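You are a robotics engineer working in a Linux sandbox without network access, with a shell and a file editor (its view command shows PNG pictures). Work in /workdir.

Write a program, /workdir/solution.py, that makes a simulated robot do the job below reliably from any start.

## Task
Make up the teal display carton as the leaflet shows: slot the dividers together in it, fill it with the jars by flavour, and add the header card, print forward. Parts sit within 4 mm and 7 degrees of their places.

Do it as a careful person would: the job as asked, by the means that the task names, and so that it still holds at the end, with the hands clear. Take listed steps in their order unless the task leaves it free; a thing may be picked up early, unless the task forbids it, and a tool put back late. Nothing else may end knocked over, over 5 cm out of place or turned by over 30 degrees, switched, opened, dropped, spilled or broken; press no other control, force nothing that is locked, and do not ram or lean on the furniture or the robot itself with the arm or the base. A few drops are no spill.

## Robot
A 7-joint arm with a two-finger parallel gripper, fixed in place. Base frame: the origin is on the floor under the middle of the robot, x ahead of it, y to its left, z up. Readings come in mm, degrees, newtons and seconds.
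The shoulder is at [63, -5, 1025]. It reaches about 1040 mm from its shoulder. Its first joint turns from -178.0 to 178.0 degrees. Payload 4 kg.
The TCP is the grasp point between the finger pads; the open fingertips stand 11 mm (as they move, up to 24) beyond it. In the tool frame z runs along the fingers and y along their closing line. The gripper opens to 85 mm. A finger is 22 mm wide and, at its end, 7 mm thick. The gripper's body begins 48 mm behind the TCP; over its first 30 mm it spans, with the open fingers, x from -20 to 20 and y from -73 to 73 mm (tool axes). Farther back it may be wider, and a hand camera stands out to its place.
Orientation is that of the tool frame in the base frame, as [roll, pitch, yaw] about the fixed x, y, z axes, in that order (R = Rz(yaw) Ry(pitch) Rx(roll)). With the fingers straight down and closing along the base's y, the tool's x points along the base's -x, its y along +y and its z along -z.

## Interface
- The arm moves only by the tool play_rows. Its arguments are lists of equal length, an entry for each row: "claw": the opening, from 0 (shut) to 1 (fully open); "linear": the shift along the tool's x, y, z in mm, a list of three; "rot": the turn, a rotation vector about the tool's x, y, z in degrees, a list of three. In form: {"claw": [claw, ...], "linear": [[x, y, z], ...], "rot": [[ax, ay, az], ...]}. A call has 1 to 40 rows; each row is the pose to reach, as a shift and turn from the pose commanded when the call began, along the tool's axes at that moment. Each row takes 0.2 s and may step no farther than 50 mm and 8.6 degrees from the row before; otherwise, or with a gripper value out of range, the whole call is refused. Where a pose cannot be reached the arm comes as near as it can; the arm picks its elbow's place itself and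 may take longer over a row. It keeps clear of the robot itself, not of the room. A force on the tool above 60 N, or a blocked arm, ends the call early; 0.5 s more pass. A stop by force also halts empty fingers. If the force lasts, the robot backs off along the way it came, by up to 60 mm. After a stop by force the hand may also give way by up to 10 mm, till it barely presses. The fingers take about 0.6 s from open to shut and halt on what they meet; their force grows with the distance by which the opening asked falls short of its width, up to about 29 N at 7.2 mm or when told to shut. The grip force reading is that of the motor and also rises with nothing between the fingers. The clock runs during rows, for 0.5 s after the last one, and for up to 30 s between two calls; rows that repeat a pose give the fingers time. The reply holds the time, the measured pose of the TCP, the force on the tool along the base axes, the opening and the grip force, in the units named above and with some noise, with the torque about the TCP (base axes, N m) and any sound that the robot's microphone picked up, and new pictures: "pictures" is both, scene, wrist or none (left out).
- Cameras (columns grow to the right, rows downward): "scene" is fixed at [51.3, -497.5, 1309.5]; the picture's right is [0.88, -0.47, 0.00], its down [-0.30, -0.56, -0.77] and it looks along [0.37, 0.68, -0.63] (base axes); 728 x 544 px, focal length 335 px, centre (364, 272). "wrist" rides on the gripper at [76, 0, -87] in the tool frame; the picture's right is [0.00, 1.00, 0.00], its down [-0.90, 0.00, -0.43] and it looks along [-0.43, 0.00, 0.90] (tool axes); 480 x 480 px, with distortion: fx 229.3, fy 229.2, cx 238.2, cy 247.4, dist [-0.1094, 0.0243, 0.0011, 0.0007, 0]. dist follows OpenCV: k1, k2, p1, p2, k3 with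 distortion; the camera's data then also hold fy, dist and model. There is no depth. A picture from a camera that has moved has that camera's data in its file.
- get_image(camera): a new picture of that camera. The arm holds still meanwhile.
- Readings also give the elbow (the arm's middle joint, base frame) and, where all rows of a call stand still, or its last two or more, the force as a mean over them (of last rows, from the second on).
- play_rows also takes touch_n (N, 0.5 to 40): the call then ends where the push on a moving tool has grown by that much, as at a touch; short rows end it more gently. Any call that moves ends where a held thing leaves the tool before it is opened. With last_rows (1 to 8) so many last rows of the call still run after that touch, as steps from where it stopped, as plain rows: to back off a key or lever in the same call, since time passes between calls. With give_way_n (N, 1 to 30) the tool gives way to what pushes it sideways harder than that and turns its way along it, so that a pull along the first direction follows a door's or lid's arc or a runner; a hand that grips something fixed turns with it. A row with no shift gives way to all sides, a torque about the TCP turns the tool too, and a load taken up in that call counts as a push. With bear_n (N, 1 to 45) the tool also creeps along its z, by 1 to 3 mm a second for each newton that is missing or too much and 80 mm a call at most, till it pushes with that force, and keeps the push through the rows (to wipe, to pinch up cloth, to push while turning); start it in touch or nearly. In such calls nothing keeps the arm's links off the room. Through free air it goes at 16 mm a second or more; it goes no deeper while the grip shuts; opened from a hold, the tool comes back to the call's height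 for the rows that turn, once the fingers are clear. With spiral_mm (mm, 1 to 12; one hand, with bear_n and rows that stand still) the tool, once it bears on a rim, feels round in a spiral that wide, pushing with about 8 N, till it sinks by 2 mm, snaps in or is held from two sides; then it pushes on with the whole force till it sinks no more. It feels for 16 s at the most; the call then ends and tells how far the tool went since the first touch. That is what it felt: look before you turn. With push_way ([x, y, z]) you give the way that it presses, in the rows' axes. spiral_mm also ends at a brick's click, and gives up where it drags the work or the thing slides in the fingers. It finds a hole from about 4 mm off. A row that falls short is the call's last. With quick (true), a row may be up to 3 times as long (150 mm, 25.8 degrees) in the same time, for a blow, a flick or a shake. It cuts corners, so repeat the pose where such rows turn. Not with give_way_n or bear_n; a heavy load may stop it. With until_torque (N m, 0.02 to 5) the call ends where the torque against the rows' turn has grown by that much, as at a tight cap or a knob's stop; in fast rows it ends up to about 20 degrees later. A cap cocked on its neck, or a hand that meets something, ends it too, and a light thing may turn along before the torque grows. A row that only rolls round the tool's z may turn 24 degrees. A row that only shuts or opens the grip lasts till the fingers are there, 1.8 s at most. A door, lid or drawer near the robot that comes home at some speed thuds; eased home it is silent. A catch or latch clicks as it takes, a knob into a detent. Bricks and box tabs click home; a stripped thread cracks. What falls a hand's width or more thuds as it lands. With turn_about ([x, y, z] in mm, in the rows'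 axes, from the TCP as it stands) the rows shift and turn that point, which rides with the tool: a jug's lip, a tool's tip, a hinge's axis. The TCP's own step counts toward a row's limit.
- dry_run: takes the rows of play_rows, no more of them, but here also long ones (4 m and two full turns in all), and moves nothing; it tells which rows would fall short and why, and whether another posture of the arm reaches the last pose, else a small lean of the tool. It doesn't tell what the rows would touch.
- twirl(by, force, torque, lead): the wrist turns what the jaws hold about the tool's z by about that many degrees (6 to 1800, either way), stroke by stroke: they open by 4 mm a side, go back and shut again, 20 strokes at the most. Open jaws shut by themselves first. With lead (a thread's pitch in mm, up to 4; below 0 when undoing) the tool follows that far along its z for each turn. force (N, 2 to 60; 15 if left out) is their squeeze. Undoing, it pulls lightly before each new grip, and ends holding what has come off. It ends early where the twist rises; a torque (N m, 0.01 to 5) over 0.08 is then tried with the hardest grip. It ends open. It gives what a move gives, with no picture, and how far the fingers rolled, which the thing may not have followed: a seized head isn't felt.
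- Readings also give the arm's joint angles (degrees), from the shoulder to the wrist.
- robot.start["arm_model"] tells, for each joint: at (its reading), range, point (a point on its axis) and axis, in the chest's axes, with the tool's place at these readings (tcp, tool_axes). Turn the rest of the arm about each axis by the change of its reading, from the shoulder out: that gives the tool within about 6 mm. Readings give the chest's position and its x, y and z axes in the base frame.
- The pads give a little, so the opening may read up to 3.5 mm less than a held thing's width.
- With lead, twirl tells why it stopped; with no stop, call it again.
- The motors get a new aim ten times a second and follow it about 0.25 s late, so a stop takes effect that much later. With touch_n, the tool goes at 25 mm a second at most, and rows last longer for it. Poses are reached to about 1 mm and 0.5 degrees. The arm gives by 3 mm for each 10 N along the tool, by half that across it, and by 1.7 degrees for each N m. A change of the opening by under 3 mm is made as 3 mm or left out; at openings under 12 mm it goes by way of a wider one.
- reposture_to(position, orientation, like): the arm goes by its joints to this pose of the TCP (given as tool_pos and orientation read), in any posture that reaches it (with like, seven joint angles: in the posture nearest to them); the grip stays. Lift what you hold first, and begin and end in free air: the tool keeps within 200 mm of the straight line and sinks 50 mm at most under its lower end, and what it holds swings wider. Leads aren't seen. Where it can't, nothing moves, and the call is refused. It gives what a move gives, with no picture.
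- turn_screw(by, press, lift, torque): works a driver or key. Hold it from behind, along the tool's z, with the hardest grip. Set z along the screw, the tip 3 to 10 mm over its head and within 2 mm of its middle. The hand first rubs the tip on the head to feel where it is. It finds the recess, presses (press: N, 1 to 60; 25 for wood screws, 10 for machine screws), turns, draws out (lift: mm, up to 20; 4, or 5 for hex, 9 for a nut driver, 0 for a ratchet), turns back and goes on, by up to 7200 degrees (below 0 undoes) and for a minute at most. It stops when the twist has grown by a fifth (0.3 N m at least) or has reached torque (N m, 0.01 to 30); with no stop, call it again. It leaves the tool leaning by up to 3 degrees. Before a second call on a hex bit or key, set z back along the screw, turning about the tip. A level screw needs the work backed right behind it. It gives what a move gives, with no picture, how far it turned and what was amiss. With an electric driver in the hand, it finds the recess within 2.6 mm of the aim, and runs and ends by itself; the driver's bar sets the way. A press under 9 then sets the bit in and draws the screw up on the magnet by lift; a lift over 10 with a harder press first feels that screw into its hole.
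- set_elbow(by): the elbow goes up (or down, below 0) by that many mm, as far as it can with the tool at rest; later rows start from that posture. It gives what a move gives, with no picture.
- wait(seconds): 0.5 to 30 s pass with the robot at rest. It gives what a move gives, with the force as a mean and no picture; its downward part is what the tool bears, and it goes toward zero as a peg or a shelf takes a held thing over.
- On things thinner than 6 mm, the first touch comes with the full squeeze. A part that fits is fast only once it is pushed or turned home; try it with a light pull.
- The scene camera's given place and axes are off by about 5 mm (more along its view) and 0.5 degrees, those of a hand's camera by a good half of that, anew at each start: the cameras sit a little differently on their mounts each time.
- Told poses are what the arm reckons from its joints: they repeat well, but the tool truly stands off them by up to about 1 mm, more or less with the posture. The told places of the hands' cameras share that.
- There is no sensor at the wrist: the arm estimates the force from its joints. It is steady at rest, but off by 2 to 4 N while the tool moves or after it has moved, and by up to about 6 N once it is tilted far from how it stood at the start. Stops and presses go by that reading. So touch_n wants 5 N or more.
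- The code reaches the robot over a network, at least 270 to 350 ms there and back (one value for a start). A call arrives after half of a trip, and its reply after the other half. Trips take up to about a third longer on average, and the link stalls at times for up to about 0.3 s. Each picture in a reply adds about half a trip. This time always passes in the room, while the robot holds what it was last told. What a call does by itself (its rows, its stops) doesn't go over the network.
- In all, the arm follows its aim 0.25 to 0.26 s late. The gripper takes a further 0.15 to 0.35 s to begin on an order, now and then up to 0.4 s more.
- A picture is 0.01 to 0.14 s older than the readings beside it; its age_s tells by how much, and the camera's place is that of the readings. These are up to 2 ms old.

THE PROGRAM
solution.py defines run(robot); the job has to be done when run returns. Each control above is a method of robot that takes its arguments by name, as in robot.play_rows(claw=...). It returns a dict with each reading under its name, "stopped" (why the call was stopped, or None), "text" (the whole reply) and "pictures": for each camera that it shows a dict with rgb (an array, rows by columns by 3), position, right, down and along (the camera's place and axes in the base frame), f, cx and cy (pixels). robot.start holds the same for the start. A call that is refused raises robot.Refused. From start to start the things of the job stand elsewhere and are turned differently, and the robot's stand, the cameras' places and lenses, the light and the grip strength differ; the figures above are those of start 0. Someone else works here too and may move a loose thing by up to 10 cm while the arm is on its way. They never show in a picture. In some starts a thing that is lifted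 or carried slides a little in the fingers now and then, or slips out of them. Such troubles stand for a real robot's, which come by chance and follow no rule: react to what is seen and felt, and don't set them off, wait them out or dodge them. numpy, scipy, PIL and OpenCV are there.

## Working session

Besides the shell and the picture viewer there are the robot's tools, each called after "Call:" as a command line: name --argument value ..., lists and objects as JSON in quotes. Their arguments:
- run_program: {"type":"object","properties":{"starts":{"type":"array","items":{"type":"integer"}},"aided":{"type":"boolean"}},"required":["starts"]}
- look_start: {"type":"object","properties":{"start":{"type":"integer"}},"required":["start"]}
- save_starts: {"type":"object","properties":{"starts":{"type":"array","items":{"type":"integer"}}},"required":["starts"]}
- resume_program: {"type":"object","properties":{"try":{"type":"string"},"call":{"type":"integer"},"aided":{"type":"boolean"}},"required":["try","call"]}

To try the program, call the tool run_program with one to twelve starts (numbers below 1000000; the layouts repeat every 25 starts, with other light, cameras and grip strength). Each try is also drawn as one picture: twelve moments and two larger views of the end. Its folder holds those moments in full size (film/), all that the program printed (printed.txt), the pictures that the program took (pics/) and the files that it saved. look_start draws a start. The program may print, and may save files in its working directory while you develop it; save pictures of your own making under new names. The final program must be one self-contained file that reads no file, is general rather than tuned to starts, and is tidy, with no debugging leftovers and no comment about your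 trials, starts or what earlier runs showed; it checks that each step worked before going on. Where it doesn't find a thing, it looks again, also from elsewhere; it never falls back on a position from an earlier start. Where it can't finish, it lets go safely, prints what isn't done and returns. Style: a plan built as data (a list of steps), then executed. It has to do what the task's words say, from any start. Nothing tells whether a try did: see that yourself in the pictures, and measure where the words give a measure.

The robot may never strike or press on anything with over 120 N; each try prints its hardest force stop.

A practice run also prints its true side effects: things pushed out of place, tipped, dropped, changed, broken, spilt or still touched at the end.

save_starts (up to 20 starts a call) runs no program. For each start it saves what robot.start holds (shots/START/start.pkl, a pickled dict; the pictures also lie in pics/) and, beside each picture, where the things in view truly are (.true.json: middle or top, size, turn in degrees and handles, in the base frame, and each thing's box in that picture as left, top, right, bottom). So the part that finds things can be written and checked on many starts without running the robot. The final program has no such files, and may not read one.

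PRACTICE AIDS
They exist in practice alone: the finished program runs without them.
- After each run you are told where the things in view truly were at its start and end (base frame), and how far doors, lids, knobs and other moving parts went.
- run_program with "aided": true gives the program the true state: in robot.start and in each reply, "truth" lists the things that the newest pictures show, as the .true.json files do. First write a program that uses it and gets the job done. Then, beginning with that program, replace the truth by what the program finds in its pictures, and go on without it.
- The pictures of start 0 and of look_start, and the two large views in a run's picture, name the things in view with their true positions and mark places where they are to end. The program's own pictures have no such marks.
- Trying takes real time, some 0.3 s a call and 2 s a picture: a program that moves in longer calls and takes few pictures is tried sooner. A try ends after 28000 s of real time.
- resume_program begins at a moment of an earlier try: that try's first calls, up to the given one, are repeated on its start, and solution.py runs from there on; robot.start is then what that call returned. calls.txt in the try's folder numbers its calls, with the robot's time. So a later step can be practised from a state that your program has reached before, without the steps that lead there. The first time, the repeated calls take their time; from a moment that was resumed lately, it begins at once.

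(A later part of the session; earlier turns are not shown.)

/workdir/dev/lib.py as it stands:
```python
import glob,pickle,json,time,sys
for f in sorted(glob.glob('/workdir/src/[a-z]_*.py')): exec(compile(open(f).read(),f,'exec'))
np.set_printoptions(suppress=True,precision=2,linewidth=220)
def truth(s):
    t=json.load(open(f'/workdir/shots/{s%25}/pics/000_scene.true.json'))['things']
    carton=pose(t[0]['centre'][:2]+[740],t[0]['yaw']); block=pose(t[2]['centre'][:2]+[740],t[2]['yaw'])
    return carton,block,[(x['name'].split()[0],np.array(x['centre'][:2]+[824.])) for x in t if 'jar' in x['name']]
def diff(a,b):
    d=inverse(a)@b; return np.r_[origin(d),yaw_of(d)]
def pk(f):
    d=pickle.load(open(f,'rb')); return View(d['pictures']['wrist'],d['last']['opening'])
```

```bash
cd /workdir && cat src/d_arm.py src/e_planning.py
```

```text
# ---------------------------------------------------------------------- arm

# The hand's frame is the tool's turned over: x to the camera's side, z to the wrist.
TURN_OVER = np.diag([1.0, -1.0, -1.0, 1.0])
FULL_OPEN = 85.0


class Setback(Exception):
    """A step did not work; it may be tried again after a fresh look at the bench."""


class Jam(Setback):
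    """A part did not go in; it may be tried again at once."""


def fingertip(opening):
    """How far the fingertips stand beyond the TCP."""
    return np.sqrt(57.15 ** 2 - (opening / 2 - 5) ** 2) - 32.7


def strokes(corners, spacing):
    """Points along the lines from corner to corner."""
    corners = np.asarray(corners, float)
    return np.vstack([np.linspace(a, b, 2 + int(np.linalg.norm(b - a) / spacing)) for a, b in zip(corners, corners[1:])])


def box_points(low, high, spacing):
    corners = list(itertools.product(*zip(low, high)))
    return np.vstack([strokes(pair, spacing) for pair in itertools.combinations(corners, 2)
                      if np.count_nonzero(np.subtract(*pair)) == 1])


def hand_points(opening):
    """The outline of the fingers, their linkage, the camera and the wrist in the hand's frame."""
    half, tip = opening / 2, fingertip(opening)
    swing = np.radians(33.6) - np.arcsin((half - 5) / 57.15)
    knuckle = (13.5, 38.6 + 31.8 * np.cos(swing), 83.6 - 31.8 * np.sin(swing))
    finger = strokes([(0, half, -tip), (11, half, -tip), (11, half + 7.5, -tip), (0, half + 7.5, -tip),
                      (11, half + 7.5, -tip), (11, half + 8, 32 - tip), (13.5, half + 13, 37 - tip),
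                      (13.5, half + 24.5, 45 - tip), knuckle, (13.5, knuckle[1], 100)], 3)
    parts = [finger * (sx, sy, 1) for sx in (-1, 1) for sy in (-1, 1)]
    parts += [box_points(low, high, 6) for low, high in (((58, -22, 78), (104, 22, 122)), ((30, -48, 130), (85, 48, 165)),
                                                         ((-65, -18, 72), (-35, 18, 130)))]
    parts += [heading(np.arange(0, 360, 10)) * radius + Z * z
              for z, radius in ((68, 36), (85, 39), (105, 39), (135, 47), (170, 47), (220, 47), (265, 55), (310, 65))]
    return np.vstack(parts)


class Arm:
    """Moves the hand to poses in the base frame and keeps the latest readings."""

    def __init__(self, robot):
        self.robot = robot
        model = robot.start["arm_model"]
        joints = np.array(model["point"] + [model["tcp"]], float)
        self.shoulder = np.array(robot.start["chest position"]) + (*joints[0, :2], joints[1, 2])
        self.upper, self.fore, self.neck = (np.linalg.norm(joints[k + 2] - joints[k]) for k in (1, 3, 5))
        self.correction = np.eye(4)
        self.take(robot.start)
        self.aim, self.claw = self.hand, min(self.opening, FULL_OPEN)
        self.mount = inverse(self.hand) @ self.look().told

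    def take(self, reply):
        self.reply, self.opening, self.push = reply, reply["opening"], reply["wrist_force"][2]
        self.hand = pose(reply["tool_pos"])
        self.hand[:3, :3] = Rotation.from_euler("xyz", reply["orientation"], degrees=True).as_matrix()
        self.hand = self.hand @ TURN_OVER
        if "wrist" in reply.get("pictures", {}):
            self.view = View(reply["pictures"]["wrist"], self.opening, self.correction)

    def azimuth(self, place):
        return bearing(place - self.shoulder)

    def wrist(self, hand):
        """The wrist's middle, from the shoulder."""
        return apply(hand, Z * self.neck) - self.shoulder

    def spare_reach(self, hand):
        return self.upper + self.fore - 11 - np.linalg.norm(self.wrist(hand))

    def strain(self, hand):
        """How awkward a pose is with the elbow up; infinite where it is out of reach."""
        spare, wrist = self.spare_reach(hand), self.wrist(hand)
        span = np.linalg.norm(wrist)
        if spare < 0 or span < 255:
            return np.inf
        out = wrist / span
        along = (span ** 2 + self.upper ** 2 - self.fore ** 2) / (2 * span)
        elbow = out * along + unit(Z - out * out[2]) * np.sqrt(self.upper ** 2 - along ** 2)
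        forearm = unit(wrist - elbow) @ hand[:3, :3]
        bend, roll = np.degrees(np.arccos(-forearm[2])), abs(bearing(forearm))
        if bend > 114 or roll > 162:
            return np.inf
        return max(0, 30 - spare) / 10 + max(0, 30 - bend) / 4 + max(0, bend - 100) / 7 + (roll / 110) ** 4

    def within_reach(self, hand):
        """The pose, drawn toward the robot as far as is needed to reach it."""
        while self.spare_reach(hand) < 0 and np.linalg.norm(self.wrist(hand)[:2]) > 300:
            hand = pose(-2 * unit(self.wrist(hand) * (1, 1, 0))) @ hand
        return hand

    def viewpoint(self, target, yaw, slant, distance):
        """The pose that shows a target clear of the fingers, along a line of sight that slants toward yaw."""
        sight = unit(self.mount[:3, :3] @ (0, -0.25, 1))
        hand = pose(yaw=yaw, tilt=slant - np.degrees(np.arcsin(sight[0])))
        return pose(target - apply(hand, origin(self.mount) + sight * distance)) @ hand

    def line(self, start, end, step=40.0, turn=7.5):
        """Poses from start to end, turning the way that keeps the last joint off its stop."""
        ends = []
        for hand in (start, end):
            yaw, tilt, lean = angles(hand)
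            outward = self.azimuth(origin(hand))
            ends.append(np.array([*origin(hand), outward + wrap(yaw - outward), tilt, lean]))
        change = ends[1] - ends[0]
        count = int(np.ceil(max(np.linalg.norm(change[:3]) / step, np.linalg.norm(change[3:]) / turn) - 1e-6))
        return [pose(v[:3], *v[3:]) for v in np.linspace(*ends, count + 1)[1:]]

    def play(self, poses, look=False, **options):
        """Goes through the poses, one a row.  Tells whether it got to the last."""
        poses = list(poses) or [self.aim]
        poses += poses[-1:] * (2 if look else 0)
        for first in range(0, len(poses), 40):
            rows = poses[first:first + 40]
            steps = [TURN_OVER @ inverse(self.aim) @ hand @ TURN_OVER for hand in rows]
            if look and first + 40 >= len(poses):
                options["pictures"] = "wrist"
            self.take(self.robot.play_rows(claw=[self.claw / FULL_OPEN] * len(rows),
                                           linear=[origin(step).tolist() for step in steps],
                                           rot=[turn_of(step).tolist() for step in steps], **options))
            miss = inverse(rows[-1]) @ self.hand
            dbg('      miss', origin(miss), turn_of(miss))  #dbg
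            if self.reply["stopped"] or np.linalg.norm(origin(miss)) > 4 or np.linalg.norm(turn_of(miss)) > 2:
                self.aim = self.hand
                return False
            self.aim = rows[-1] @ twist(0.2 * origin(miss), 0.2 * turn_of(miss))
        return True

    def move(self, goal, step=40.0, turn=7.5, **options):
        return self.play(self.line(self.aim, goal, step, turn), **options)

    def feel(self, goal, force=8.0, **options):
        """A slow move that ends at a touch."""
        return self.move(goal, step=4.0, turn=2.0, touch_n=force, **options)

    def lower(self, goal, step=4.0, force=8.0):
        """Goes over a goal and slowly down to it, ending at a touch."""
        over = raised(goal, origin(self.aim)[2] - origin(goal)[2])
        return self.play(self.line(self.aim, over, 4.0, 2.0) + [over] + self.line(over, goal, step), touch_n=force)

    def grip(self, opening, look=False):
        self.claw = opening
        self.play([self.aim] * 2, look)

    def look(self):
        self.view = View(self.robot.get_image(camera="wrist")["pictures"]["wrist"], self.opening, self.correction)
        return self.view

    def raise_elbow(self):
        """Brings the elbow back up where it has swung far to one side."""
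        out, elbow = unit(self.wrist(self.hand)), np.array(self.reply["elbow"]) - self.shoulder
        swung, up = elbow - out * (elbow @ out), unit(Z - out * out[2])
        if unit(swung) @ up < 0.8 and abs(self.reply["joint angles"][6]) < 110:
            self.take(self.robot.set_elbow(by=float(np.linalg.norm(swung) * up[2] - swung[2])))

    def face(self, azimuth):
        """Takes the ready posture: elbow up, hand high and the last joint in mid range."""
        ready = pose(self.shoulder + heading(azimuth) * 400 + Z * 65, azimuth)
        turned = Rotation.from_matrix((ready @ TURN_OVER)[:3, :3]).as_euler("xyz", degrees=True)
        try:
            self.take(self.robot.reposture_to(position=origin(ready).tolist(), orientation=turned.tolist(),
                                              like=[azimuth, 15, 0, 80, 0, 85, 0]))
            self.aim = ready if gap(ready, self.hand)[0] < 2 else self.hand
        except self.robot.Refused:
            self.move(ready)


# ----------------------------------------------------------------- planning

CARD_OPENING, JAR_OPENING, STRAY_OPENING, JAR_RELEASE = 15.0, 70.0, 62.0, 58.0
ENTRY = CARTON[2] - CARTON_FLOOR    # a part is so far above its seat when it meets the rim
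HOVER = 22.0                        # the room left under what is carried


def outline(part):
    """Points on the edges of a part, in the frame of what holds it."""
    wide, deep, tall = part.size
    if part.kind in CARDS:
        return apply(part.seat, box_points((-wide / 2, -deep / 2, 0), (wide / 2, deep / 2, tall), 4))
    return apply(part.seat, np.vstack([heading(np.arange(0, 360, 12)) * wide / 2 + Z * z for z in (0, 25, 50, tall)]))


def plan_route(arm, goal, points, bench, step):
    """Poses that take the hand up, across and down to a goal, clear of a jar wherever one may have been put."""
    solids, floor = bench.solids(), bench.table + JAR[2]

    def room(hands):
        return clearance(np.vstack([apply(hand, points) for hand in hands]), solids)

    def through(corners, *pace):
        return [arm.within_reach(hand) for a, b in zip(corners, corners[1:]) for hand in arm.line(a, b, *pace)]

    ends = (arm.aim, goal)
    turn, tight = gap(*ends)[1], min(room([goal]), HOVER) - 1.5
    lowest = min(origin(end)[2] for end in ends)
    if np.linalg.norm((origin(goal) - origin(arm.aim))[:2]) > 30 or turn > 20:
        lowest = max(lowest, floor + HOVER - min((points @ end[2, :3]).min() for end in ends))
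    for height in lowest + np.arange(0, 300, 15):
        over = [arm.within_reach(raised(end, max(0, height - origin(end)[2]))) for end in ends]
        if room(over) < HOVER - 1 or room([goal] + through([goal, over[1]], 10, 4)) < tight:
            continue
        direct = over[:1] + arm.line(*over, 10, 4)
        middle = direct[len(direct) // 2]
        inward = -heading(arm.azimuth(origin(middle))) * np.clip(220 - arm.spare_reach(middle), 0, 100) / 100
        for detour in (60, 130) if turn > 45 else (0, 60, 130):
            corners = [over[0], arm.within_reach(pose(inward * detour) @ middle), over[1]]
            if room(over + through(corners, 12, 4)) >= HOVER - 1:
                legs = [through(leg, step) for leg in ([ends[0], over[0]], corners, [over[1], goal])]
                return [hand for leg in legs for hand in leg + leg[-1:]]
    raise Setback("no clear way for the hand")


def crowding(room, least):
    """A cost that grows as the room falls toward the least that will do, and is infinite below."""
    return np.inf if room < least else max(0, least + 6 - room) ** 2 / 6


@dataclass(order=True)
class Grip:
    """A way to move a part: the hand's frame in the part's, and the frame in which the part ends."""
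    cost: float
    hand: np.ndarray = field(default=None, compare=False)
    seat: np.ndarray = field(default=None, compare=False)


def hand_cost(arm, hand, lift, points, solids, least):
    """How awkward and how crowded it is to work at a pose and to rise from it."""
    outward = max(0, hand[:3, 2] @ heading(arm.azimuth(origin(hand))))
    cost = max(arm.strain(hand), arm.strain(raised(hand, lift))) + 15 * outward
    return cost + crowding(clearance(apply(hand, points), solids), least) if np.isfinite(cost) else cost


def card_grips(arm, bench, card):
    """The grips by which a card can be drawn out of the block."""
    length, _, tall = card.size
    frame, solids, points = bench.block @ upright(card.seat), bench.solids(card), hand_points(CARD_OPENING)
    depth = 22 if card.kind == "header" else 15
    grips = []
    for along, yaw, tilt in itertools.product(np.linspace(-0.3, 0.3, 7) * length, (0, 180), range(-28, 50, 7)):
        grip = pose((along, 0, tall - depth), yaw, tilt) @ pose(Z * 12)
        cost = abs(along) / 15 + (tilt / 25) ** 2 + hand_cost(arm, frame @ grip, 45, points, solids, 2)
        grips.append(Grip(cost, grip))
    return sorted(grip for grip in grips if np.isfinite(grip.cost))


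def card_placing(arm, holder, seats, grips, solids):
    """The best of the grips for setting a card into one of the seats of a holder."""
    points, best = hand_points(CARD_OPENING), Grip(np.inf)
    for grip, seat in itertools.product(grips, seats):
        if grip.cost < best.cost:
            cost = grip.cost + hand_cost(arm, holder @ seat @ grip.hand, 95, points, solids, 2)
            best = min(best, Grip(cost, grip.hand, seat))
    return best


def seats_of(goal):
    """A divider may go in either way round; the header may not."""
    return [goal.seat] if goal.kind == "header" else [goal.seat, goal.seat @ pose(yaw=180)]


def best_heading(arm, foot, grip, yaws, opening, solids, least):
    """The cost and the yaw of the best way to hold a jar that stands at foot."""
    points = hand_points(opening)
    solids = [solid for solid in solids if solid.distance(origin(foot) + Z * 20) < 170]
    return min((hand_cost(arm, foot @ pose(yaw=yaw) @ grip, JAR[2] + HOVER, points, solids, least), yaw) for yaw in yaws)


def jar_hold(tilt):
    return pose(Z * (JAR[2] - 13), tilt=tilt) @ pose(Z * 8)


def jar_placing(arm, bench, goal, hold):
    """The cost and the turn of the best way to set a held jar into its cell."""
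    yaws = np.arange(0, 360, 7.5) - yaw_of(hold)
    return best_heading(arm, bench.carton @ goal.seat, hold, yaws, JAR_RELEASE, bench.solids(goal), -1.5)


def jar_grip(arm, bench, jar, goal, opening):
    grips = []
    for tilt in (12, 18, 24, 30, 36):
        hold = jar_hold(tilt)
        cost, yaw = best_heading(arm, jar.seat, hold, np.arange(0, 360, 10), opening, bench.solids(jar), (opening - 60) / 3)
        grips.append(Grip(cost + jar_placing(arm, bench, goal, hold)[0] + tilt / 12, pose(yaw=yaw) @ hold))
    return min(grips)


def rescue_grip(arm, bench, jar, least):
    """The best way to take up a stray jar and stand it on a free spot, or else to lay it there for another grip."""
    table = Solid(raised(bench.carton, -50), (3000, 3000, 50))
    solids, points = bench.solids(jar), hand_points(STRAY_OPENING)
    spots = sorted(bench.spots, key=lambda spot: -room_at(origin(spot) + Z * 20, solids))[:3]
    grips = []
    for height, yaw, tilt in itertools.product((26, 42, 58, 72), range(0, 360, 12), range(-150, 151, 15)):
        grip = pose(Z * height, yaw, tilt) @ pose(Z * 8)
        hand = jar.seat @ grip
        if hand[2, 2] > 0.6 and abs(hand[2, 1]) < 0.22 and clearance(apply(hand, points), [table, jar.solid()]) > 4:
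            cost = hand_cost(arm, hand, JAR[2], points, solids, least) + 3 * abs(hand[2, 1]) + abs(height - 45) / 15
            grips.append(Grip(cost + 4 * (1 - hand[2, 2]), grip, pose(yaw=-yaw)))
    best = Grip(np.inf)
    for grip in sorted(grips):
        side = -np.sign(angles(grip.seat @ grip.hand)[1])
        lying = pose(Z * JAR[0] / 2, tilt=90 * side) @ pose(-Z * JAR[2] / 2)
        for (effort, attitude), spot, yaw in itertools.product(((0, pose()), (14, lying)), spots, range(0, 360, 20)):
            seat = spot @ pose(yaw=yaw) @ attitude @ grip.seat
            hand = seat @ grip.hand
            cost = grip.cost + effort + 4 * (1 - hand[2, 2])
            if cost < best.cost and hand[2, 2] > 0.2 and clearance(apply(hand, points), [table]) > 12:
                cost += hand_cost(arm, hand, JAR[2] + HOVER, points, solids, 4)
                best = min(best, Grip(cost + crowding(clearance(outline(Part(jar.kind, seat)), solids), 4), grip.hand, seat))
    return best


def carton_draw(arm, bench):
    """The least pull of the carton toward the robot after which the header can be put in."""
    grips, inward = card_grips(arm, bench, bench.card("header")), -heading(arm.azimuth(origin(bench.carton)))
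    costs = [(card_placing(arm, pose(inward * pull) @ bench.carton, [HEADER.seat], grips, []).cost
              + (6 + pull / 30 if pull else 0), pull) for pull in range(0, 161, 20)]
    return inward * min(costs)[1]


def block_path(block, pull, turn):
    """The frames of the block as it is drawn toward its front and turned on the way."""
    return list(itertools.accumulate([block] + [pose((0, -pull / 12, 0), turn / 12)] * 12, np.matmul))


def block_draw(arm, bench):
    """The least pull and turn of the block after which the header can be taken out of it."""
    others = replace(bench, block=None).solids()
    points = np.vstack([outline(card) for card in bench.stock] + [box_points((-50, -100, 0), (50, 100, 22), 5)])
    least, best = min(8, clearance(apply(bench.block, points), others) - 1), (np.inf, 0, 0)
    draws = [(pull, turn) for pull in (0, 14, 26, 38) for turn in (0, -7, 7, -14, 14, -21, 21) if abs(turn) <= pull]
    for pull, turn in draws:
        effort = 5 + pull / 20 + abs(turn) / 10 if pull else 0
        path = block_path(bench.block, pull, turn)
        if effort < best[0] and clearance(np.vstack([apply(frame, points) for frame in path[::3]]), others) >= least:
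            grips = card_grips(arm, replace(bench, block=path[-1]), bench.card("header"))
            best = min(best, (effort + card_placing(arm, path[-1], SPARE_SLOTS, grips, []).cost, pull, turn))
    return best[1:]
```

```bash
cd /workdir && cat src/f_looking.py
```

```text
# ------------------------------------------------------------------ looking

# Wide views, as: turn from the carton's azimuth, distance short of the carton, tilt of the hand.
LOOKOUTS = ((0, 170, 35), (30, 170, 35), (-3, 290, 4), (-22, 170, 35), (-30, 300, 6),
            (25, 260, 8), (42, 110, 35), (18, 60, 40), (-14, 60, 35))
# Close views of the carton, as: turn of the hand from its azimuth, slant of the line of sight.
CARTON_VIEWS = ((70, 18), (70, -12), (0, -8), (-70, -12), (-70, 18))


class Scout:
    """Takes the hand about the bench and keeps track of the things on it."""

    def __init__(self, robot):
        self.robot, self.arm, self.bench = robot, Arm(robot), Bench()
        self.held = None    # the part in the fingers, with its frame in the hand's
        self.cast = 0.0     # how far the light shifts the hues of the lids

    def travel(self, goal, look=False):
        arm = self.arm
        points = hand_points(max(arm.opening, arm.claw))
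        if self.held:
            points = np.vstack([points, outline(self.held)])
        else:
            arm.raise_elbow()
        arrived = arm.play(plan_route(arm, goal, points, self.bench, 30 if self.held else 42), look)
        self.check_hold()
        if not arrived:
            raise Setback("the hand did not get where it should")
        return arm.view

    def check_hold(self):
        arm = self.arm
        if self.held and (arm.opening < max(self.held.size[1] - 10, 1.0) or "left the tool" in str(arm.reply["stopped"])):
            name, self.held = self.held.name, None
            raise Setback(f"the {name} has slipped out of the fingers")

    def in_the_way(self, without=None):
        """The solids that may hide something from the hand's camera."""
        tall = [solid for solid in self.bench.parts(without) if solid.size[2] > CARTON[2]]
        return tall + ([self.held.solid(self.arm.hand)] if self.held else [])

    def lookout(self, near, turn, short, tilt):
        arm = self.arm
        azimuth, distance = arm.azimuth(near) + turn, np.linalg.norm((near - arm.shoulder)[:2])
        place = arm.shoulder * (1, 1, 0) + heading(azimuth) * max(distance - short, 320) + Z * (self.bench.table + 350)
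        return self.travel(arm.within_reach(pose(place, azimuth, tilt)), look=True)

    def inspect(self, target, yaws, slants, distance):
        """A close view of a target from the easiest of the given directions; earlier ones are preferred."""
        arm, solids, points = self.arm, self.bench.solids(), hand_points(self.arm.claw)
        hands = [arm.within_reach(arm.viewpoint(target, yaw, slant, distance + more))
                 for more in (0, 40, 90) for slant in slants for yaw in yaws]
        costs = [arm.strain(hand) + crowding(clearance(apply(hand, points), solids), 8) + 4 * k / len(hands)
                 for k, hand in enumerate(hands)]
        return self.travel(hands[int(np.argmin(costs))], look=True)

    def spot_carton(self):
        """Roughly where the carton is, from the fixed camera or else from a look round."""
        near = spot_carton(View(self.robot.get_image(camera="scene")["pictures"]["scene"]))
        for azimuth in (0, -50, -100, 50, 100, 150):
            if near is None:
                self.arm.face(azimuth)
                near = spot_carton(self.lookout(self.arm.shoulder + heading(azimuth) * 600, 0, 170, 35))
        if near is None:
            raise Setback("the carton is not in sight")
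        return near

    def note_carton(self, view, near):
        """Finds the carton in a view, turned as nearly as it can be as before.  Tells whether it did."""
        bench = self.bench
        found = search_carton(view, near * (1, 1, 0), bench.table)
        if found is not None and bench.carton is not None:
            found = found @ pose(yaw=90 * round((yaw_of(bench.carton) - yaw_of(found)) / 90))
        fit = max((fit_carton(view, guess, [part.solid(guess) for part in bench.contents if part.size[2] > CARTON[2]],
                              rise=5.0 if bench.carton is None else 0.01)
                   for guess in (bench.carton, found) if guess is not None), default=Fit(0))
        dbg('note_carton', fit.frame, fit.share)  #dbg
        if fit.share > 0.5:
            bench.carton = fit.frame
        return fit.share > 0.5

    def relocate_carton(self, near):
        """Finds the carton in a wide view, which it returns."""
        for lookout in LOOKOUTS:
            if self.note_carton(self.lookout(near, *lookout), near):
                return self.arm.view
        raise Setback("the carton is not in sight")

    def measure_carton(self):
        """Finds the empty carton and its front, and how the hand's camera sits on its mount."""
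        arm, bench = self.arm, self.bench
        near = self.spot_carton() if bench.carton is None else origin(bench.carton)
        arm.face(arm.azimuth(near))
        arm.claw = 0.0
        views = [self.relocate_carton(near)]
        rim = apply(bench.carton, Z * CARTON[2])
        for turn, slant in CARTON_VIEWS:
            hand = arm.viewpoint(rim, arm.azimuth(rim) + turn, slant, 255)
            views.append(self.travel(arm.within_reach(hand), look=True))
        carton, lead = face_carton(views[1:], calibrate(views, bench.carton)[1])
        correction, carton, agreed = calibrate(views, carton)
        dbg('calibrated', origin(correction), turn_of(correction), carton, lead, agreed)  #dbg
        if lead < 0.2 or agreed[1:].min() < 0.5:
            raise Setback("the views of the carton disagree")
        arm.correction, bench.carton = correction, carton

    def note_block(self, views):
        """Finds the block where it was, or else anywhere near the carton.  Tells whether it did."""
        bench, fits = self.bench, [Fit(0)]
        yaws = np.arange(0, 360, 3) if bench.block is None else yaw_of(bench.block) + np.arange(-60, 61, 3)
        for guess in (bench.block, search_block(views, origin(bench.carton), bench.table, bench.stock, yaws)):
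            if guess is not None:
                nearest_first = sorted(views, key=lambda view: np.linalg.norm(view.eye - origin(guess)))
                block, _, agreed = fit_block(nearest_first, guess, bench.stock, [])
                fits.append(Fit(agreed.mean(), block))
        dbg('note_block', max(fits).frame, *[fit.share for fit in fits])  #dbg
        if max(fits).share > 0.4:
            bench.block = max(fits).frame
        return max(fits).share > 0.4

    def note_jars(self, views):
        """Notes the upright jars that the views show and that are still to be packed."""
        bench = self.bench
        filled = [part.solid(bench.carton) for part in bench.contents if part.kind in COLUMNS]
        lids = [(place, hue) for score, place, hue, saturation
                in search_lids(views, origin(bench.carton), 600, bench.table + JAR[2])
                if score > 0.43 and saturation > 0.12 and flavour_of(hue)]
        self.cast = colour_cast([hue for _, hue in lids]) if lids else self.cast
        lids = [(place, flavour_of(hue - self.cast)) for place, hue in lids if clearance(place[None], filled) > 0]
        dbg('note_jars', self.cast, *[f'{str(f)[0]} {p[:2].round()}' for p, f in lids])  #dbg
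        bench.jars, bench.strays = [], []
        for place, flavour in lids:
            if flavour in bench.missing():
                jar = Part(flavour, pose(place - Z * JAR[2]))
                (bench.strays if bench.on_carton(jar) else bench.jars).append(jar)

    def note_strays(self, views):
        """Searches the views for the missing jars in any attitude."""
        bench = self.bench
        for flavour in bench.missing():
            fit = JarSearch(views, LID_HUES[flavour] + self.cast).best(origin(bench.carton), 520, bench.table, bench.solids())
            dbg('note_strays', flavour, fit.share, fit.frame @ pose(Z * 42))  #dbg
            if fit.share > (0.37 if len(views) < len(LOOKOUTS) else 0.25):
                bench.strays.append(Part(flavour, fit.frame))

    def survey(self):
        """Looks over the bench, from one place after another, until all the things are found."""
        bench = self.bench
        self.arm.claw = 0.0
        views, block_seen = [self.relocate_carton(origin(bench.carton))], not bench.stock
        for lookout in LOOKOUTS[1:]:
            views.append(self.lookout(origin(bench.carton), *lookout))
            if len(views) >= 3:
                block_seen = block_seen or self.note_block(views)
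                self.note_jars(views)
                if len(views) >= 5:
                    self.note_strays(views)
                if block_seen and not bench.missing():
                    bench.spots = bench.spots or [jar.seat for jar in bench.jars]
                    return
        raise Setback("some jars are not in sight" if block_seen else "the cards are not in sight")

    def sight_stray(self, jar):
        """Brings a stray jar's frame up to date from two close views."""
        arm, bench = self.arm, self.bench
        arm.claw = 0.0
        views = [self.inspect(jar.middle, arm.azimuth(jar.middle) + side * np.array([70, 45, 20]), (20, 8), 240) for side in (1, -1)]
        fit = JarSearch(views, LID_HUES[jar.kind] + self.cast).best(jar.middle, 40, bench.table, bench.solids(jar))
        dbg('sight_stray', fit.share, fit.frame @ pose(Z * 42))  #dbg
        if fit.share < 0.35:
            raise Setback(f"the fallen {jar.name} is not where it was")
        jar.seat = fit.frame

    def sight_carton(self):
        """The carton's frame, brought up to date from the latest picture."""
        bench = self.bench
        stayed, moved = (fit_carton(self.arm.view, bench.carton, self.in_the_way(), reaches) for reaches in ((2.5, 2), (8, 4, 2)))
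        fit = moved if moved.share > stayed.share + 0.08 else stayed
        dbg('sight_carton', fit.frame, 'moved', inverse(bench.carton) @ fit.frame, fit.share)  #dbg
        if fit.share < (0.35 if fit is stayed else 0.5):
            raise Setback("the carton is not where it was")
        bench.carton = fit.frame
        return fit.frame

    def sight_block(self, views, card):
        """Brings the block and its cards up to date from close views of one of them."""
        bench = self.bench
        block, seats, agreed = fit_block(views, bench.block, bench.stock, replace(bench, block=None).solids())
        dbg('sight_block', block, 'moved', inverse(bench.block) @ block, agreed, np.array([s[0, 3] for s in seats]), np.array([angles(s)[2] for s in seats]))  #dbg
        if agreed.mean() < 0.45 or agreed[bench.stock.index(card)] < 0.3:
            raise Setback(f"the {card.name} is not where it was")
        bench.block = block
        for part, seat, share in zip(bench.stock, seats, agreed):
            if share > 0.45:
                part.seat = seat

    def lid_shift(self, view, jar, holder):
        """How far a close view shows a standing jar's lid from where it should be; None if it is not there."""
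        top = apply(holder @ jar.seat, Z * JAR[2])
        lids = [place for _, place, hue, saturation in search_lids([view], top, 60, top[2])
                if np.linalg.norm(place - top) < 10 and (saturation < 0.4 or abs(hue - self.cast - LID_HUES[jar.kind]) < 14)]
        seen, agreed = fit_lid(view, lids[0]) if lids else (top, 0.0)
        dbg('lid_shift', jar.kind, seen - top, agreed)  #dbg
        return (seen - top) * (1, 1, 0) if agreed > 0.5 else None

    def shown_packed(self, part):
        """Whether the latest picture shows a part in its place in the carton."""
        view, carton = self.arm.view, self.bench.carton
        if part.kind in COLUMNS:
            shift = self.lid_shift(view, part, carton)
            return shift is not None and np.linalg.norm(shift) < 5
        if part.kind == "header":
            return print_shown(view, carton @ part.seat)
        return fit_card(view, part.solid(carton), self.in_the_way()).share > 0.4

    def not_packed(self, parts):
        """Those of the parts that no view from above, of up to three, shows in their places in the carton."""
        arm, bench = self.arm, self.bench
        arm.claw = 0.0
        middle = apply(bench.carton, Z * CARTON[2])
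        for turns, slants in (((0, 45, -45), (0, -8)), ((80, 55), (-4, 6)), ((-80, -55), (6, -4))):
            if parts and self.note_carton(self.inspect(middle, arm.azimuth(middle) + np.array(turns), slants, 280), middle):
                parts = [part for part in parts if not self.shown_packed(part)]
        return parts

    def check_display(self):
        """Checks the jars and the header; the dividers, checked as they went in, are hidden between the jars."""
        amiss = self.not_packed([part for part in self.bench.contents if part.size[2] > CARTON[2]])
        if amiss:
            raise Setback("not seen in its place: " + ", ".join(part.name for part in amiss))
```

```bash
cd /workdir && cat src/g_packing.py src/z_debug.py build.py
```

```text
# ------------------------------------------------------------------ packing

@dataclass
class Slot:
    """How a card is fed into a slot, one corner after the other."""
    depth: float
    span: float     # between the two corners
    sway: float     # each corner sways sideways so far as it sinks, until it catches
    lead: float     # the first corner keeps so far from its end of the slot,
    push: float     # and is then pushed so far against that end, to make room for the second
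    snag: float     # a corner that is pushed up with this force has stayed on the rim
    flat: tuple     # a place beside the slot that bears the whole card

    def frame(self, along, first, second):
        """The card's frame from the slot's mouth, with each corner given as (across, height)."""
        (across, height), (yaw, cant) = np.add(first, second) / 2, np.degrees(np.subtract(second, first) / self.span)
        return pose((along, across, height), yaw, cant)

    def sinking(self):
        count = 65 if self.sway else 5
        return list(zip(self.sway * np.sin(np.arange(count) * np.pi / 4), np.linspace(2.5, -3.5, count)))

    def first_corner(self):
        return ([self.frame(self.lead, (y, z), (y, z + 11)) for y, z in self.sinking()]
                + [self.frame(along, (0, -6), (0, 5)) for along in np.linspace(self.lead, -self.push, 7)])

    def second_corner(self, along):
        return ([self.frame(along, (0, -6), corner) for corner in self.sinking()]
                + [self.frame(along + 0.2 * self.push, (0, z), (0, z)) for z in (-6, -7.5, -9)])


SLOTS = {"brown": Slot(ENTRY, 174, 2.4, 1, 3, 3.3, (0, -4.5, 0)),
         "white": Slot(ENTRY, 164, 0.0, 4, 3, 3.3, (9, 8, 0)),
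         "header": Slot(ENTRY, 160, 3.2, 6, 4, 5.0, (0, -4.0, 0)),
         "block": Slot(BLOCK[2] - BLOCK_FLOOR, BLOCK[0], 3.2, 0, 0, 6.0, (0, 6, 0))}
ATTEMPTS = 7


class Packer(Scout):
    """Carries out the steps of the plan."""

    def __init__(self, robot):
        super().__init__(robot)
        self.taken = None           # the part that was picked up and is not yet set down, as it stood before
        self.jams = 0               # how often it has failed to go in
        self.block_drawn = False
        self.carton_home = None     # where the carton stood before it was drawn nearer

    # Gripping and letting go.

    def rise(self, height, look=False):
        self.arm.move(self.arm.within_reach(raised(self.arm.aim, height)), step=10, look=look)
        self.check_hold()

    def height_over(self, hand):
        return origin(self.arm.hand)[2] - origin(hand)[2]

    def grasp(self, hand, part):
        """Comes down on a part from above and shuts the fingers on it."""
        arm, width, opening = self.arm, part.size[1], self.arm.claw
        if not arm.lower(hand):
            self.rise(50)
            raise Setback(f"the fingers met something on their way to the {part.name}")
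        arm.grip(0.0)
        dbg('grasp', part.name, arm.opening)  #dbg
        if not max(width - 5, 1.0) < arm.opening < width + 2.5:
            self.let_go(opening)
            raise Setback(f"the fingers did not shut on the {part.name}")

    def let_go(self, opening, look=False):
        self.arm.grip(opening)
        self.held = None
        self.rise(90 if look else 50, look)

    def leave_packed(self, goal, opening):
        """Lets go of a part in the carton and makes sure that it is in its place."""
        self.let_go(opening, look=True)
        self.bench.contents.append(goal)
        if not self.shown_packed(goal) and self.not_packed([goal]):
            self.bench.contents.remove(goal)
            raise Setback(f"the {goal.name} is not in its place")
        self.taken = None

    def put_back(self):
        """Sets the held part down in the block or on the table."""
        arm, bench, part = self.arm, self.bench, self.taken
        if part.kind in CARDS:
            self.stow_card(SPARE_SLOTS if part.kind == "header" else [upright(part.seat)])
            return
        hand = part.seat @ inverse(self.held.seat)
        self.travel(raised(hand, JAR[2] + HOVER))
        arm.lower(raised(hand, -5), force=6)
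        self.check_hold()
        self.let_go(JAR_OPENING)
        (bench.jars if part.seat[2, 2] > 0.99 else bench.strays).append(part)
        self.taken = None

    # Cards.

    def card_view(self, card):
        self.arm.claw = CARD_OPENING
        top = apply(self.bench.block @ card.seat, Z * (card.size[2] - 15))
        return self.inspect(top, yaw_of(self.bench.block) + np.array([90, 120, 60]), (22, 14), 230)

    def grasp_card(self, card, holder, seats, solids):
        """Measures a card in the block and grips it in a way that also suits one of the seats of a holder."""
        arm, bench = self.arm, self.bench
        side = self.card_view(card)
        self.sight_block([side], card)
        grip = card_placing(arm, holder, seats, card_grips(arm, bench, card), solids)
        if grip.hand is None:
            raise Setback(f"the {card.name} is out of reach")
        above = card.size[2] + 38 - origin(grip.hand)[2]
        self.sight_block([side, self.travel(raised(bench.block @ card.seat @ grip.hand, above), look=True)], card)
        self.grasp(bench.block @ card.seat @ grip.hand, card)
        return grip

    def pick_card(self, kind, holder, seats):
        """Draws a card out of the block."""
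        arm, bench, card = self.arm, self.bench, self.bench.card(kind)
        grip = self.grasp_card(card, holder, seats, bench.solids(card))
        hand = inverse(bench.block @ card.seat) @ arm.hand
        self.held = Part(kind, inverse(pose(origin(hand) * (1, 0, 1), angles(grip.hand)[0], angles(hand)[1])))
        self.taken, self.jams = card, 0
        bench.stock.remove(card)
        straight = bench.block @ upright(card.seat) @ grip.hand
        arm.play(arm.line(arm.aim, straight, 4) + arm.line(straight, raised(straight, 2 * SLOTS["block"].depth), 8))
        self.check_hold()

    def bring_card(self, holder, seats, slot):
        """Carries the held card over the handiest of a holder's seats, which it returns, and takes a picture."""
        grip = card_placing(self.arm, holder, seats, [Grip(0, inverse(self.held.seat))], self.bench.solids())
        if grip.hand is None:
            raise Setback(f"the place for the {self.held.name} is out of reach")
        self.travel(raised(holder @ grip.seat @ grip.hand, slot.depth + HOVER), look=True)
        dbg('HELD', self.held.kind, self.arm.hand @ self.held.seat @ pose(Z * self.held.size[2] / 2))  #dbg
        return grip.seat

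    def square_card(self, flat):
        """Presses the held card's edge on a flat, which squares it and tells how far it has slid in the fingers."""
        hand = flat @ inverse(self.held.seat)
        self.arm.lower(raised(hand, -10), step=2, force=11)
        self.check_hold()
        slid = self.height_over(hand)
        dbg('squared', slid)  #dbg
        self.rise(10 - min(slid, 0), look=True)
        if slid < -6:
            self.jams += ATTEMPTS
            raise Jam(f"the {self.held.name} sits askew in the fingers")
        self.held.seat = self.held.seat @ pose(-Z * slid)
        if self.held.kind != "header":
            fit = fit_card(self.arm.view, self.held.solid(self.arm.hand))
            self.held.seat = self.held.seat @ (fit.frame if fit.share > 0.7 else pose())

    def feed(self, seat, slot, frames, unloaded, look=False):
        """Takes the held card through frames at a slot's mouth.  Tells whether it went freely."""
        arm = self.arm
        path = [raised(seat, slot.depth) @ frame @ inverse(self.held.seat) for frame in frames]
        went = arm.play(arm.line(arm.aim, path[0], 3, 1) + path, look, touch_n=11)
        self.check_hold()
        dbg('fed', arm.push - unloaded)  #dbg
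        return went and arm.push - unloaded < slot.snag + 0.5 * self.jams

    def slot_in(self, locate, slot):
        """Feeds the held card into a slot and pushes it home.  locate gives the seat from the latest picture."""
        arm, unloaded = self.arm, self.arm.push
        slot = replace(slot, sway=max(slot.sway, 2.0 * bool(self.jams)) * (-1) ** self.jams)
        self.square_card(raised(locate(), slot.depth) @ pose(slot.flat))
        seat = locate()
        if self.feed(seat, slot, slot.first_corner(), unloaded, look=True):
            seat = locate()
            along = origin(inverse(seat) @ arm.aim @ self.held.seat)[0] + 0.2 * slot.push
            if self.feed(seat, slot, slot.second_corner(along), unloaded):
                arm.feel(raised(seat @ inverse(self.held.seat), -3.5), force=10)
                self.check_hold()
        short = self.height_over(seat @ inverse(self.held.seat))
        dbg('slot_in short', short)  #dbg
        if not -1.6 < short < 3:
            self.jams += 1
            self.rise(slot.depth + HOVER - short)
            raise Jam(f"the {self.held.name} did not go in")

    def add_card(self, goal):
        bench, slot = self.bench, SLOTS[goal.kind]
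        if self.held and self.jams >= 3:
            self.put_back()
        if not self.held:
            self.pick_card(goal.kind, bench.carton, seats_of(goal))
        seat = self.bring_card(bench.carton, seats_of(goal), slot)
        self.slot_in(lambda: self.sight_carton() @ seat, slot)
        self.leave_packed(goal, CARD_OPENING)

    def stow_card(self, slots):
        """Stands the held card in one of the block's slots."""
        bench, kind = self.bench, self.held.kind
        seat = self.bring_card(bench.block, slots, SLOTS["block"])
        self.slot_in(lambda: bench.block @ seat, SLOTS["block"])
        self.let_go(CARD_OPENING)
        bench.stock.append(Part(kind, seat))
        self.taken = None

    def set_header_aside(self):
        """Moves the header to the front of the block: next to it the hand has no room over the last divider."""
        if not self.held:
            if origin(self.bench.card("header").seat)[1] < -BLOCK_PITCH / 2:
                return
            self.pick_card("header", self.bench.block, SPARE_SLOTS)
        self.stow_card(SPARE_SLOTS)

    def draw_block(self):
        """Where the header is out of reach, draws the block a little nearer by the divider in its middle."""
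        arm, bench = self.arm, self.bench
        pull, turn = (0, 0) if self.block_drawn else block_draw(arm, bench)
        dbg('block_draw', pull, turn)  #dbg
        if not pull:
            return
        card, path = bench.card("white"), block_path(bench.block, pull, turn)
        grip = self.grasp_card(card, path[-1], [card.seat], [])
        self.block_drawn = True
        arm.play([block @ card.seat @ grip.hand for block in path], touch_n=12)
        block = arm.hand @ inverse(card.seat @ grip.hand)
        bench.block = pose((*origin(block)[:2], bench.table), yaw_of(block))
        self.let_go(CARD_OPENING)

    def find_card(self, goal):
        """Looks for a card that has left the fingers: in the block, then in its place in the carton."""
        bench, lost = self.bench, self.taken
        view = self.card_view(lost)
        cards = [Part(lost.kind, slot) for slot in bench.empty_slots()]
        shares = [fit_block([view], bench.block, bench.stock + [card], [])[2][-1] for card in cards]
        dbg('find_card', np.array(shares))  #dbg
        if max(shares) > 0.6:
            bench.stock.append(cards[int(np.argmax(shares))])
        elif goal and not self.not_packed([goal]):
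            bench.contents.append(goal)
        else:
            raise Setback(f"the {lost.name} has fallen where it cannot be picked up")

    # Jars.

    def grasp_jar(self, jar, hand, opening, holder=np.eye(4)):
        """Measures a standing jar from close by and grips it.  Returns its frame."""
        self.arm.claw = JAR_OPENING
        shift = self.lid_shift(self.travel(raised(holder @ jar.seat @ hand @ pose(-15 * X), 55), look=True), jar, holder)
        if shift is None:
            raise Setback(f"the {jar.name} is not where it was")
        if opening != JAR_OPENING:
            self.arm.grip(opening)
        self.grasp(pose(shift) @ holder @ jar.seat @ hand, jar)
        return pose(shift) @ holder @ jar.seat

    def pick_jar(self, goal):
        arm, bench = self.arm, self.bench
        for opening in (JAR_OPENING, JAR_RELEASE):
            grips = {jar: jar_grip(arm, bench, jar, goal, opening) for jar in bench.jars if jar.kind == goal.kind}
            jar = min(grips, key=grips.get, default=None)
            if jar and np.isfinite(grips[jar].cost):
                jar.seat = self.grasp_jar(jar, grips[jar].hand, opening)
                self.held, self.taken = Part(jar.kind, inverse(grips[jar].hand)), jar
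                bench.jars.remove(jar)
                return
        raise Setback(f"no {goal.name} is within reach")

    def right_jar(self, jar, rooms):
        """Takes a stray jar to a free spot, if the hand finds one of the given amounts of room.  Tells whether it did."""
        arm, bench = self.arm, self.bench
        self.sight_stray(jar)
        grip = next((grip for room in rooms if (grip := rescue_grip(arm, bench, jar, room)).hand is not None), None)
        dbg('rescue', *([grip.cost, grip.hand, jar.seat @ grip.hand, grip.seat, grip.seat @ grip.hand] if grip else []))  #dbg
        if grip is None:
            return False
        arm.claw = STRAY_OPENING
        self.travel(raised(jar.seat @ grip.hand, JAR[2]))
        self.grasp(jar.seat @ grip.hand, jar)
        self.held, self.taken = Part(jar.kind, inverse(grip.hand)), Part(jar.kind, grip.seat)
        bench.strays.remove(jar)
        self.put_back()
        return True

    def right_jars(self, goal):
        """Rights the stray jars.  One that is hemmed in, and neither needed yet nor in the way, may wait for more room."""
        bench, waiting = self.bench, []
        for _ in range(ATTEMPTS):
            for jar in [jar for jar in bench.strays if jar not in waiting]:
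                needed = jar.kind == goal.kind and all(other.kind != goal.kind for other in bench.jars)
                if not self.right_jar(jar, (1, -4, -10) if needed or bench.on_carton(jar) else (1,)):
                    waiting.append(jar)
        if any(map(bench.on_carton, bench.strays)):
            raise Setback("a jar lies on the carton where it cannot be gripped")

    def add_jar(self, goal):
        arm, bench = self.arm, self.bench
        if not self.held:
            self.right_jars(goal)
            self.pick_jar(goal)
        hold = inverse(self.held.seat)
        hand = goal.seat @ pose(yaw=jar_placing(arm, bench, goal, hold)[1]) @ hold
        self.travel(raised(bench.carton @ hand, JAR[2] + HOVER), look=True)
        dbg('HELD', self.held.kind, self.arm.hand @ self.held.seat @ pose(Z * self.held.size[2] / 2))  #dbg
        arm.lower(raised(self.sight_carton() @ hand, -1.5))
        self.check_hold()
        short = self.height_over(bench.carton @ hand)
        dbg('jar short', short)  #dbg
        if short > HOVER:
            self.rise(JAR[2] + HOVER - short)
            self.put_back()
            raise Jam(f"the {goal.name} did not go in")
        self.leave_packed(goal, JAR_RELEASE)

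    # The carton.

    def drag_carton(self, shift):
        """Slides the filled carton over the table by its middle jar."""
        arm, bench = self.arm, self.bench
        jar = min((part for part in bench.contents if part.kind in COLUMNS), key=lambda p: np.linalg.norm(origin(p.seat)))
        hold = jar_hold(6)
        yaw = best_heading(arm, bench.carton @ jar.seat, hold, np.arange(0, 360, 7.5), JAR_RELEASE, bench.solids(jar), -1)[1]
        self.grasp_jar(jar, pose(yaw=yaw) @ hold, JAR_RELEASE, bench.carton)
        start = arm.hand
        arm.feel(pose(shift + 2 * unit(shift) + Z) @ arm.aim, force=20)
        moved = (origin(arm.hand) - origin(start)) * (1, 1, 0)
        arm.move(pose(-2 * unit(shift) - Z) @ arm.aim)
        bench.carton = pose(moved - 2 * unit(shift)) @ bench.carton
        self.let_go(JAR_RELEASE)
        self.check_display()

    def draw_carton(self):
        shift = carton_draw(self.arm, self.bench)
        dbg('carton_draw', shift)  #dbg
        if shift.any():
            if self.carton_home is None:
                self.carton_home = origin(self.bench.carton)
            self.drag_carton(shift)

    def return_carton(self):
        if self.carton_home is not None and np.linalg.norm(self.carton_home - origin(self.bench.carton)) > 15:
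            self.drag_carton(self.carton_home - origin(self.bench.carton))

    # Steps.

    def take_stock(self, goal):
        """Finds out afresh where things are.  A part may have fallen right into its place."""
        bench = self.bench
        if self.held and self.held.kind in CARDS:
            self.relocate_carton(origin(bench.carton))
            return
        if self.held:
            self.put_back()
        self.survey()
        if self.taken and self.taken.kind in CARDS:
            self.find_card(goal)
        self.taken = None
        for jar in list(bench.strays):
            if goal and gap(jar.seat, bench.carton @ goal.seat)[0] < 10 and not self.not_packed([goal]):
                bench.strays.remove(jar)
                bench.contents.append(goal)

    def do(self, step):
        """Tries a step until it has worked.  Tells whether it has."""
        dbg('=====', step.text)  #dbg
        unsure = False
        for _ in range(ATTEMPTS):
            try:
                if unsure and self.bench.block is not None:
                    self.take_stock(step.part)
                if step.part not in self.bench.contents:
                    getattr(self, step.action)(*[step.part] if step.part else [])
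                return True
            except (Setback, self.robot.Refused) as setback:
                print(f"Could not {step.text}: {setback}")
                if "in sight" in str(setback) or "fallen" in str(setback): return False  #dbg
                unsure = not isinstance(setback, Jam)
        return False

    def stand_down(self):
        """Sets down whatever is still held and takes the hand clear."""
        try:
            if self.held:
                self.put_back()
        except (Setback, self.robot.Refused):
            self.arm.lower(raised(self.arm.aim, self.bench.table + 30 - origin(self.arm.aim)[2]), force=6)
            self.let_go(JAR_RELEASE)
        self.rise(max(self.bench.table + 320 - origin(self.arm.aim)[2], 0))


def run(robot):
    robot = Recorder(robot)  #dbg
    packer = Packer(robot)
    undone = list(itertools.dropwhile(packer.do, PLAN))
    packer.stand_down()
    print("Not done: " + "; ".join(step.text for step in undone) if undone else "The display is made up.")


import pickle, time, traceback, builtins
np.set_printoptions(suppress=True, precision=2, linewidth=250)
_LOG = [None]
def _fmt(x):
    if isinstance(x, np.ndarray) and x.shape == (4, 4):
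        return '<' + ' '.join(f'{v:.1f}' for v in origin(x)) + '|' + ' '.join(f'{v:.1f}' for v in angles(x)) + '>'
    if isinstance(x, np.ndarray) and x.ndim == 1:
        return '[' + ' '.join(f'{v:.2f}'.rstrip('0').rstrip('.') for v in x) + ']'
    if isinstance(x, (float, np.floating)):
        return f'{x:.2f}'
    return str(x)
def dbg(*a):
    if _LOG[0]: builtins.print(*map(_fmt, a), file=_LOG[0])
def print(*a, **k):
    dbg('PRINT', *a); builtins.print(*a, **k)
class Recorder:
    def __init__(s, robot):
        s._r = robot; s.start = robot.start; s.Refused = robot.Refused; s.n = 0; s.seen = {}; s.last = robot.start; s.drops = 0; s.rng = np.random.default_rng(int(time.time() * 1000) + int(robot.start['tool_pos'][0] * 1000) % 9973)
        s.replay = type(robot).__name__ == 'Replay'
        if not s.replay:
            _LOG[0] = open('log.txt', 'w', buffering=1)
            s.f = open('replies.pkl', 'wb'); s.save('start', {}, robot.start)
        s.truth(robot.start)
    def save(s, name, kw, r):
        if s.replay: return
        r = dict(r)
        r['pictures'] = {c: dict(p, rgb=cv2.imencode('.png', np.asarray(p['rgb']))[1]) for c, p in (r.get('pictures') or {}).items()}
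        pickle.dump((name, kw, r), s.f); s.f.flush()
    def truth(s, r):
        t = r.get('truth') or []
        if isinstance(t, dict): t = t.get('things', [])
        for x in t:
            key = (x['name'], tuple(x.get('centre', ())), x.get('yaw'), x.get('tilt'))
            if key not in s.seen and any(w in x['name'] for w in ('jar', 'strip', 'header', 'carton')):
                s.seen[key] = 1; dbg('      TRUE', *key)
    def inject(s, kw):
        n = len(kw['claw']); op = s.last['opening']
        p = DROP['jar'] if 45 < op < 53 else DROP['card'] if 1 < op < 5 else 0
        if kw['claw'][0] == 0 and 'touch_n' not in kw and n > 10 and s.drops < DROP['most'] and s.rng.random() < p:
            k = int(s.rng.integers(*DROP['rows'](n))); m = min(n, k + 7); s.drops += 1
            dbg('INJECT', k, n)
            r = dict(s._r.play_rows(claw=[0] * k + [(op + 14) / 85] * (m - k), linear=kw['linear'][:m], rot=kw['rot'][:m], pictures='wrist'))
            r['stopped'] = 'the held thing left the tool'
            return r
        return s._r.play_rows(**kw)
    def __getattr__(s, name):
        f = getattr(s._r, name)
        def call(**kw):
            r = s.inject(kw) if name == 'play_rows' and not s.replay else f(**kw)
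            s.last = r if 'opening' in r else s.last; s.n += 1; s.save(name, kw, r)
            if 'tool_pos' in r:
                dbg(f'  #{s.n}', name[:5], len(kw.get('claw', ())), 'T' * ('touch_n' in kw) + 'P' * bool(r.get('pictures')), f"t{r['time']:.0f}", np.array(r['tool_pos']), 'F', np.array(r['wrist_force']), 'op', r['opening'],
                    'q', np.round(r['joint angles']), (r['stopped'] or '')[:70], r.get('sound') or '')
            else:
                dbg(f'  #{s.n}', name, 'P')
            s.truth(r)
            return r
        return call
import glob,sys,re
final='final' in sys.argv
src=''.join(open(f).read() for f in sorted(glob.glob('/workdir/src/[a-y]_*.py')))
if final: src=''.join(l for l in src.splitlines(True) if not l.rstrip().endswith('#dbg'))
else:
    src+=open('/workdir/src/z_debug.py').read()
    src+="DROP = dict(jar=0, card=0, most=6, rows=lambda n: (3, n - 4))\n"+''.join(f'DROP.update({a})\n' for a in sys.argv[1:])
compile(src,'solution.py','exec')
open('/workdir/solution.py','w').write(src.rstrip()+'\n'); print(len(src.splitlines()),'lines')
```

```bash
cd /workdir && cat dev/ed.py dev/log.sh && ls dev runs | head -80 && cat dev/u6.py
```

```text
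def sub(f,a,b,n=1):
    import glob
    f=glob.glob(f'/workdir/src/{f}_*.py')[0]
    s=open(f).read(); assert s.count(a)>=1,(f,a)
    if n==1: assert s.count(a)==1,(f,a,s.count(a))
    open(f,'w').write(s.replace(a,b))
def between(f,a,b,new):
    import glob
    f=glob.glob(f'/workdir/src/{f}_*.py')[0]
    s=open(f).read(); i=s.index(a); j=s.index(b,i+1) if b else len(s)
    open(f,'w').write(s[:i]+new+s[j:])
#!/bin/bash
# usage: log.sh run [from-pattern] [lines]
awk '/^      miss/{sub(/^      miss/," m"); printf "%s", $0; next}{printf "\n%s", $0}' /workdir/runs/$1/log.txt | sed -E 's/ divider strip| trial jar//; s/: the force on the tool changed by as much as was ask[a-z]*//; '"${Q:-s/ q \[[^]]*\]//}"'' | cut -c1-${W:-230} | sed -n "/${2:-=====}/,\$p" | head -${3:-400}
dev:
a.txt
b.txt
base.py
ed.py
exp1.py
g1.py
g2.py
hues.py
k1.py
layouts.png
leafs.py
lib.py
log.sh
m.png
m2.png
mont.py
ov0.png
ov1.png
ov2.png
ov3.png
ov4.png
overview.py
plot.py
rec.py
replay.py
strays.pkl
t1.py
t2.py
t3.py
t4.py
t5.py
t6.py
t7.py
t8.py
t9.py
u1.py
u2.py
u3.py
u4.py
u5.py
u6.py
v.py
x1.py

runs:
002_start1
004_start22
005_start15
006_start12
006_start5
006_start8
007_start15
008_start15
009_start15
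010_start1
010_start15
010_start5
011_start1
011_start15
012_start1
012_start12
012_start15
012_start5
013_start0
013_start1
013_start15
013_start3
013_start4
013_start5
014_start10
014_start11
014_start13
014_start14
014_start15
014_start2
014_start4
014_start5
014_start6
014_start7
from lib import *
D=pickle.load(open('strays.pkl','rb')); k=int(sys.argv[1]); seen=set()
for i,d in enumerate(D):
    key=(d['run'],tuple(np.round(np.array(d['jar']['centre'])/8)),len(d['ids']))
    if key in seen: continue
    seen.add(key)
    if len(seen)%4//2!=k: continue
    views=[View(*p,d['corr']) for p in d['pics']]; kind=d['jar']['name'].split()[0]; c=np.array(d['jar']['centre'])
    solids=Bench(d['carton']).walls()+[Part(o['name'].split()[0],pose(np.array(o['centre'])-Z*(75 if 'header' in o['name'] else 42),o['yaw'])).solid() for o in d['others']]
    S=JarSearch(views,LID_HUES[kind]+d['cast']); t=time.time()
    near,span=(origin(d['carton']),520) if len(views)>2 else (c,40)
    f=S.best(near,span,740,solids); t=time.time()-t
    g=S.best(near,max(span,200),740,solids+[Solid(pose(c-Z*35),(70,70,70),35)])
    print(i,d['run'][-8:],len(views),kind[0],f'{f.share:.2f} false {g.share:.2f}',(apply(f.frame,Z*42)-c).round(),angles(f.frame)[:2].round(),d['jar']['tilt'],f'{t:.0f}s',flush=True)
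```

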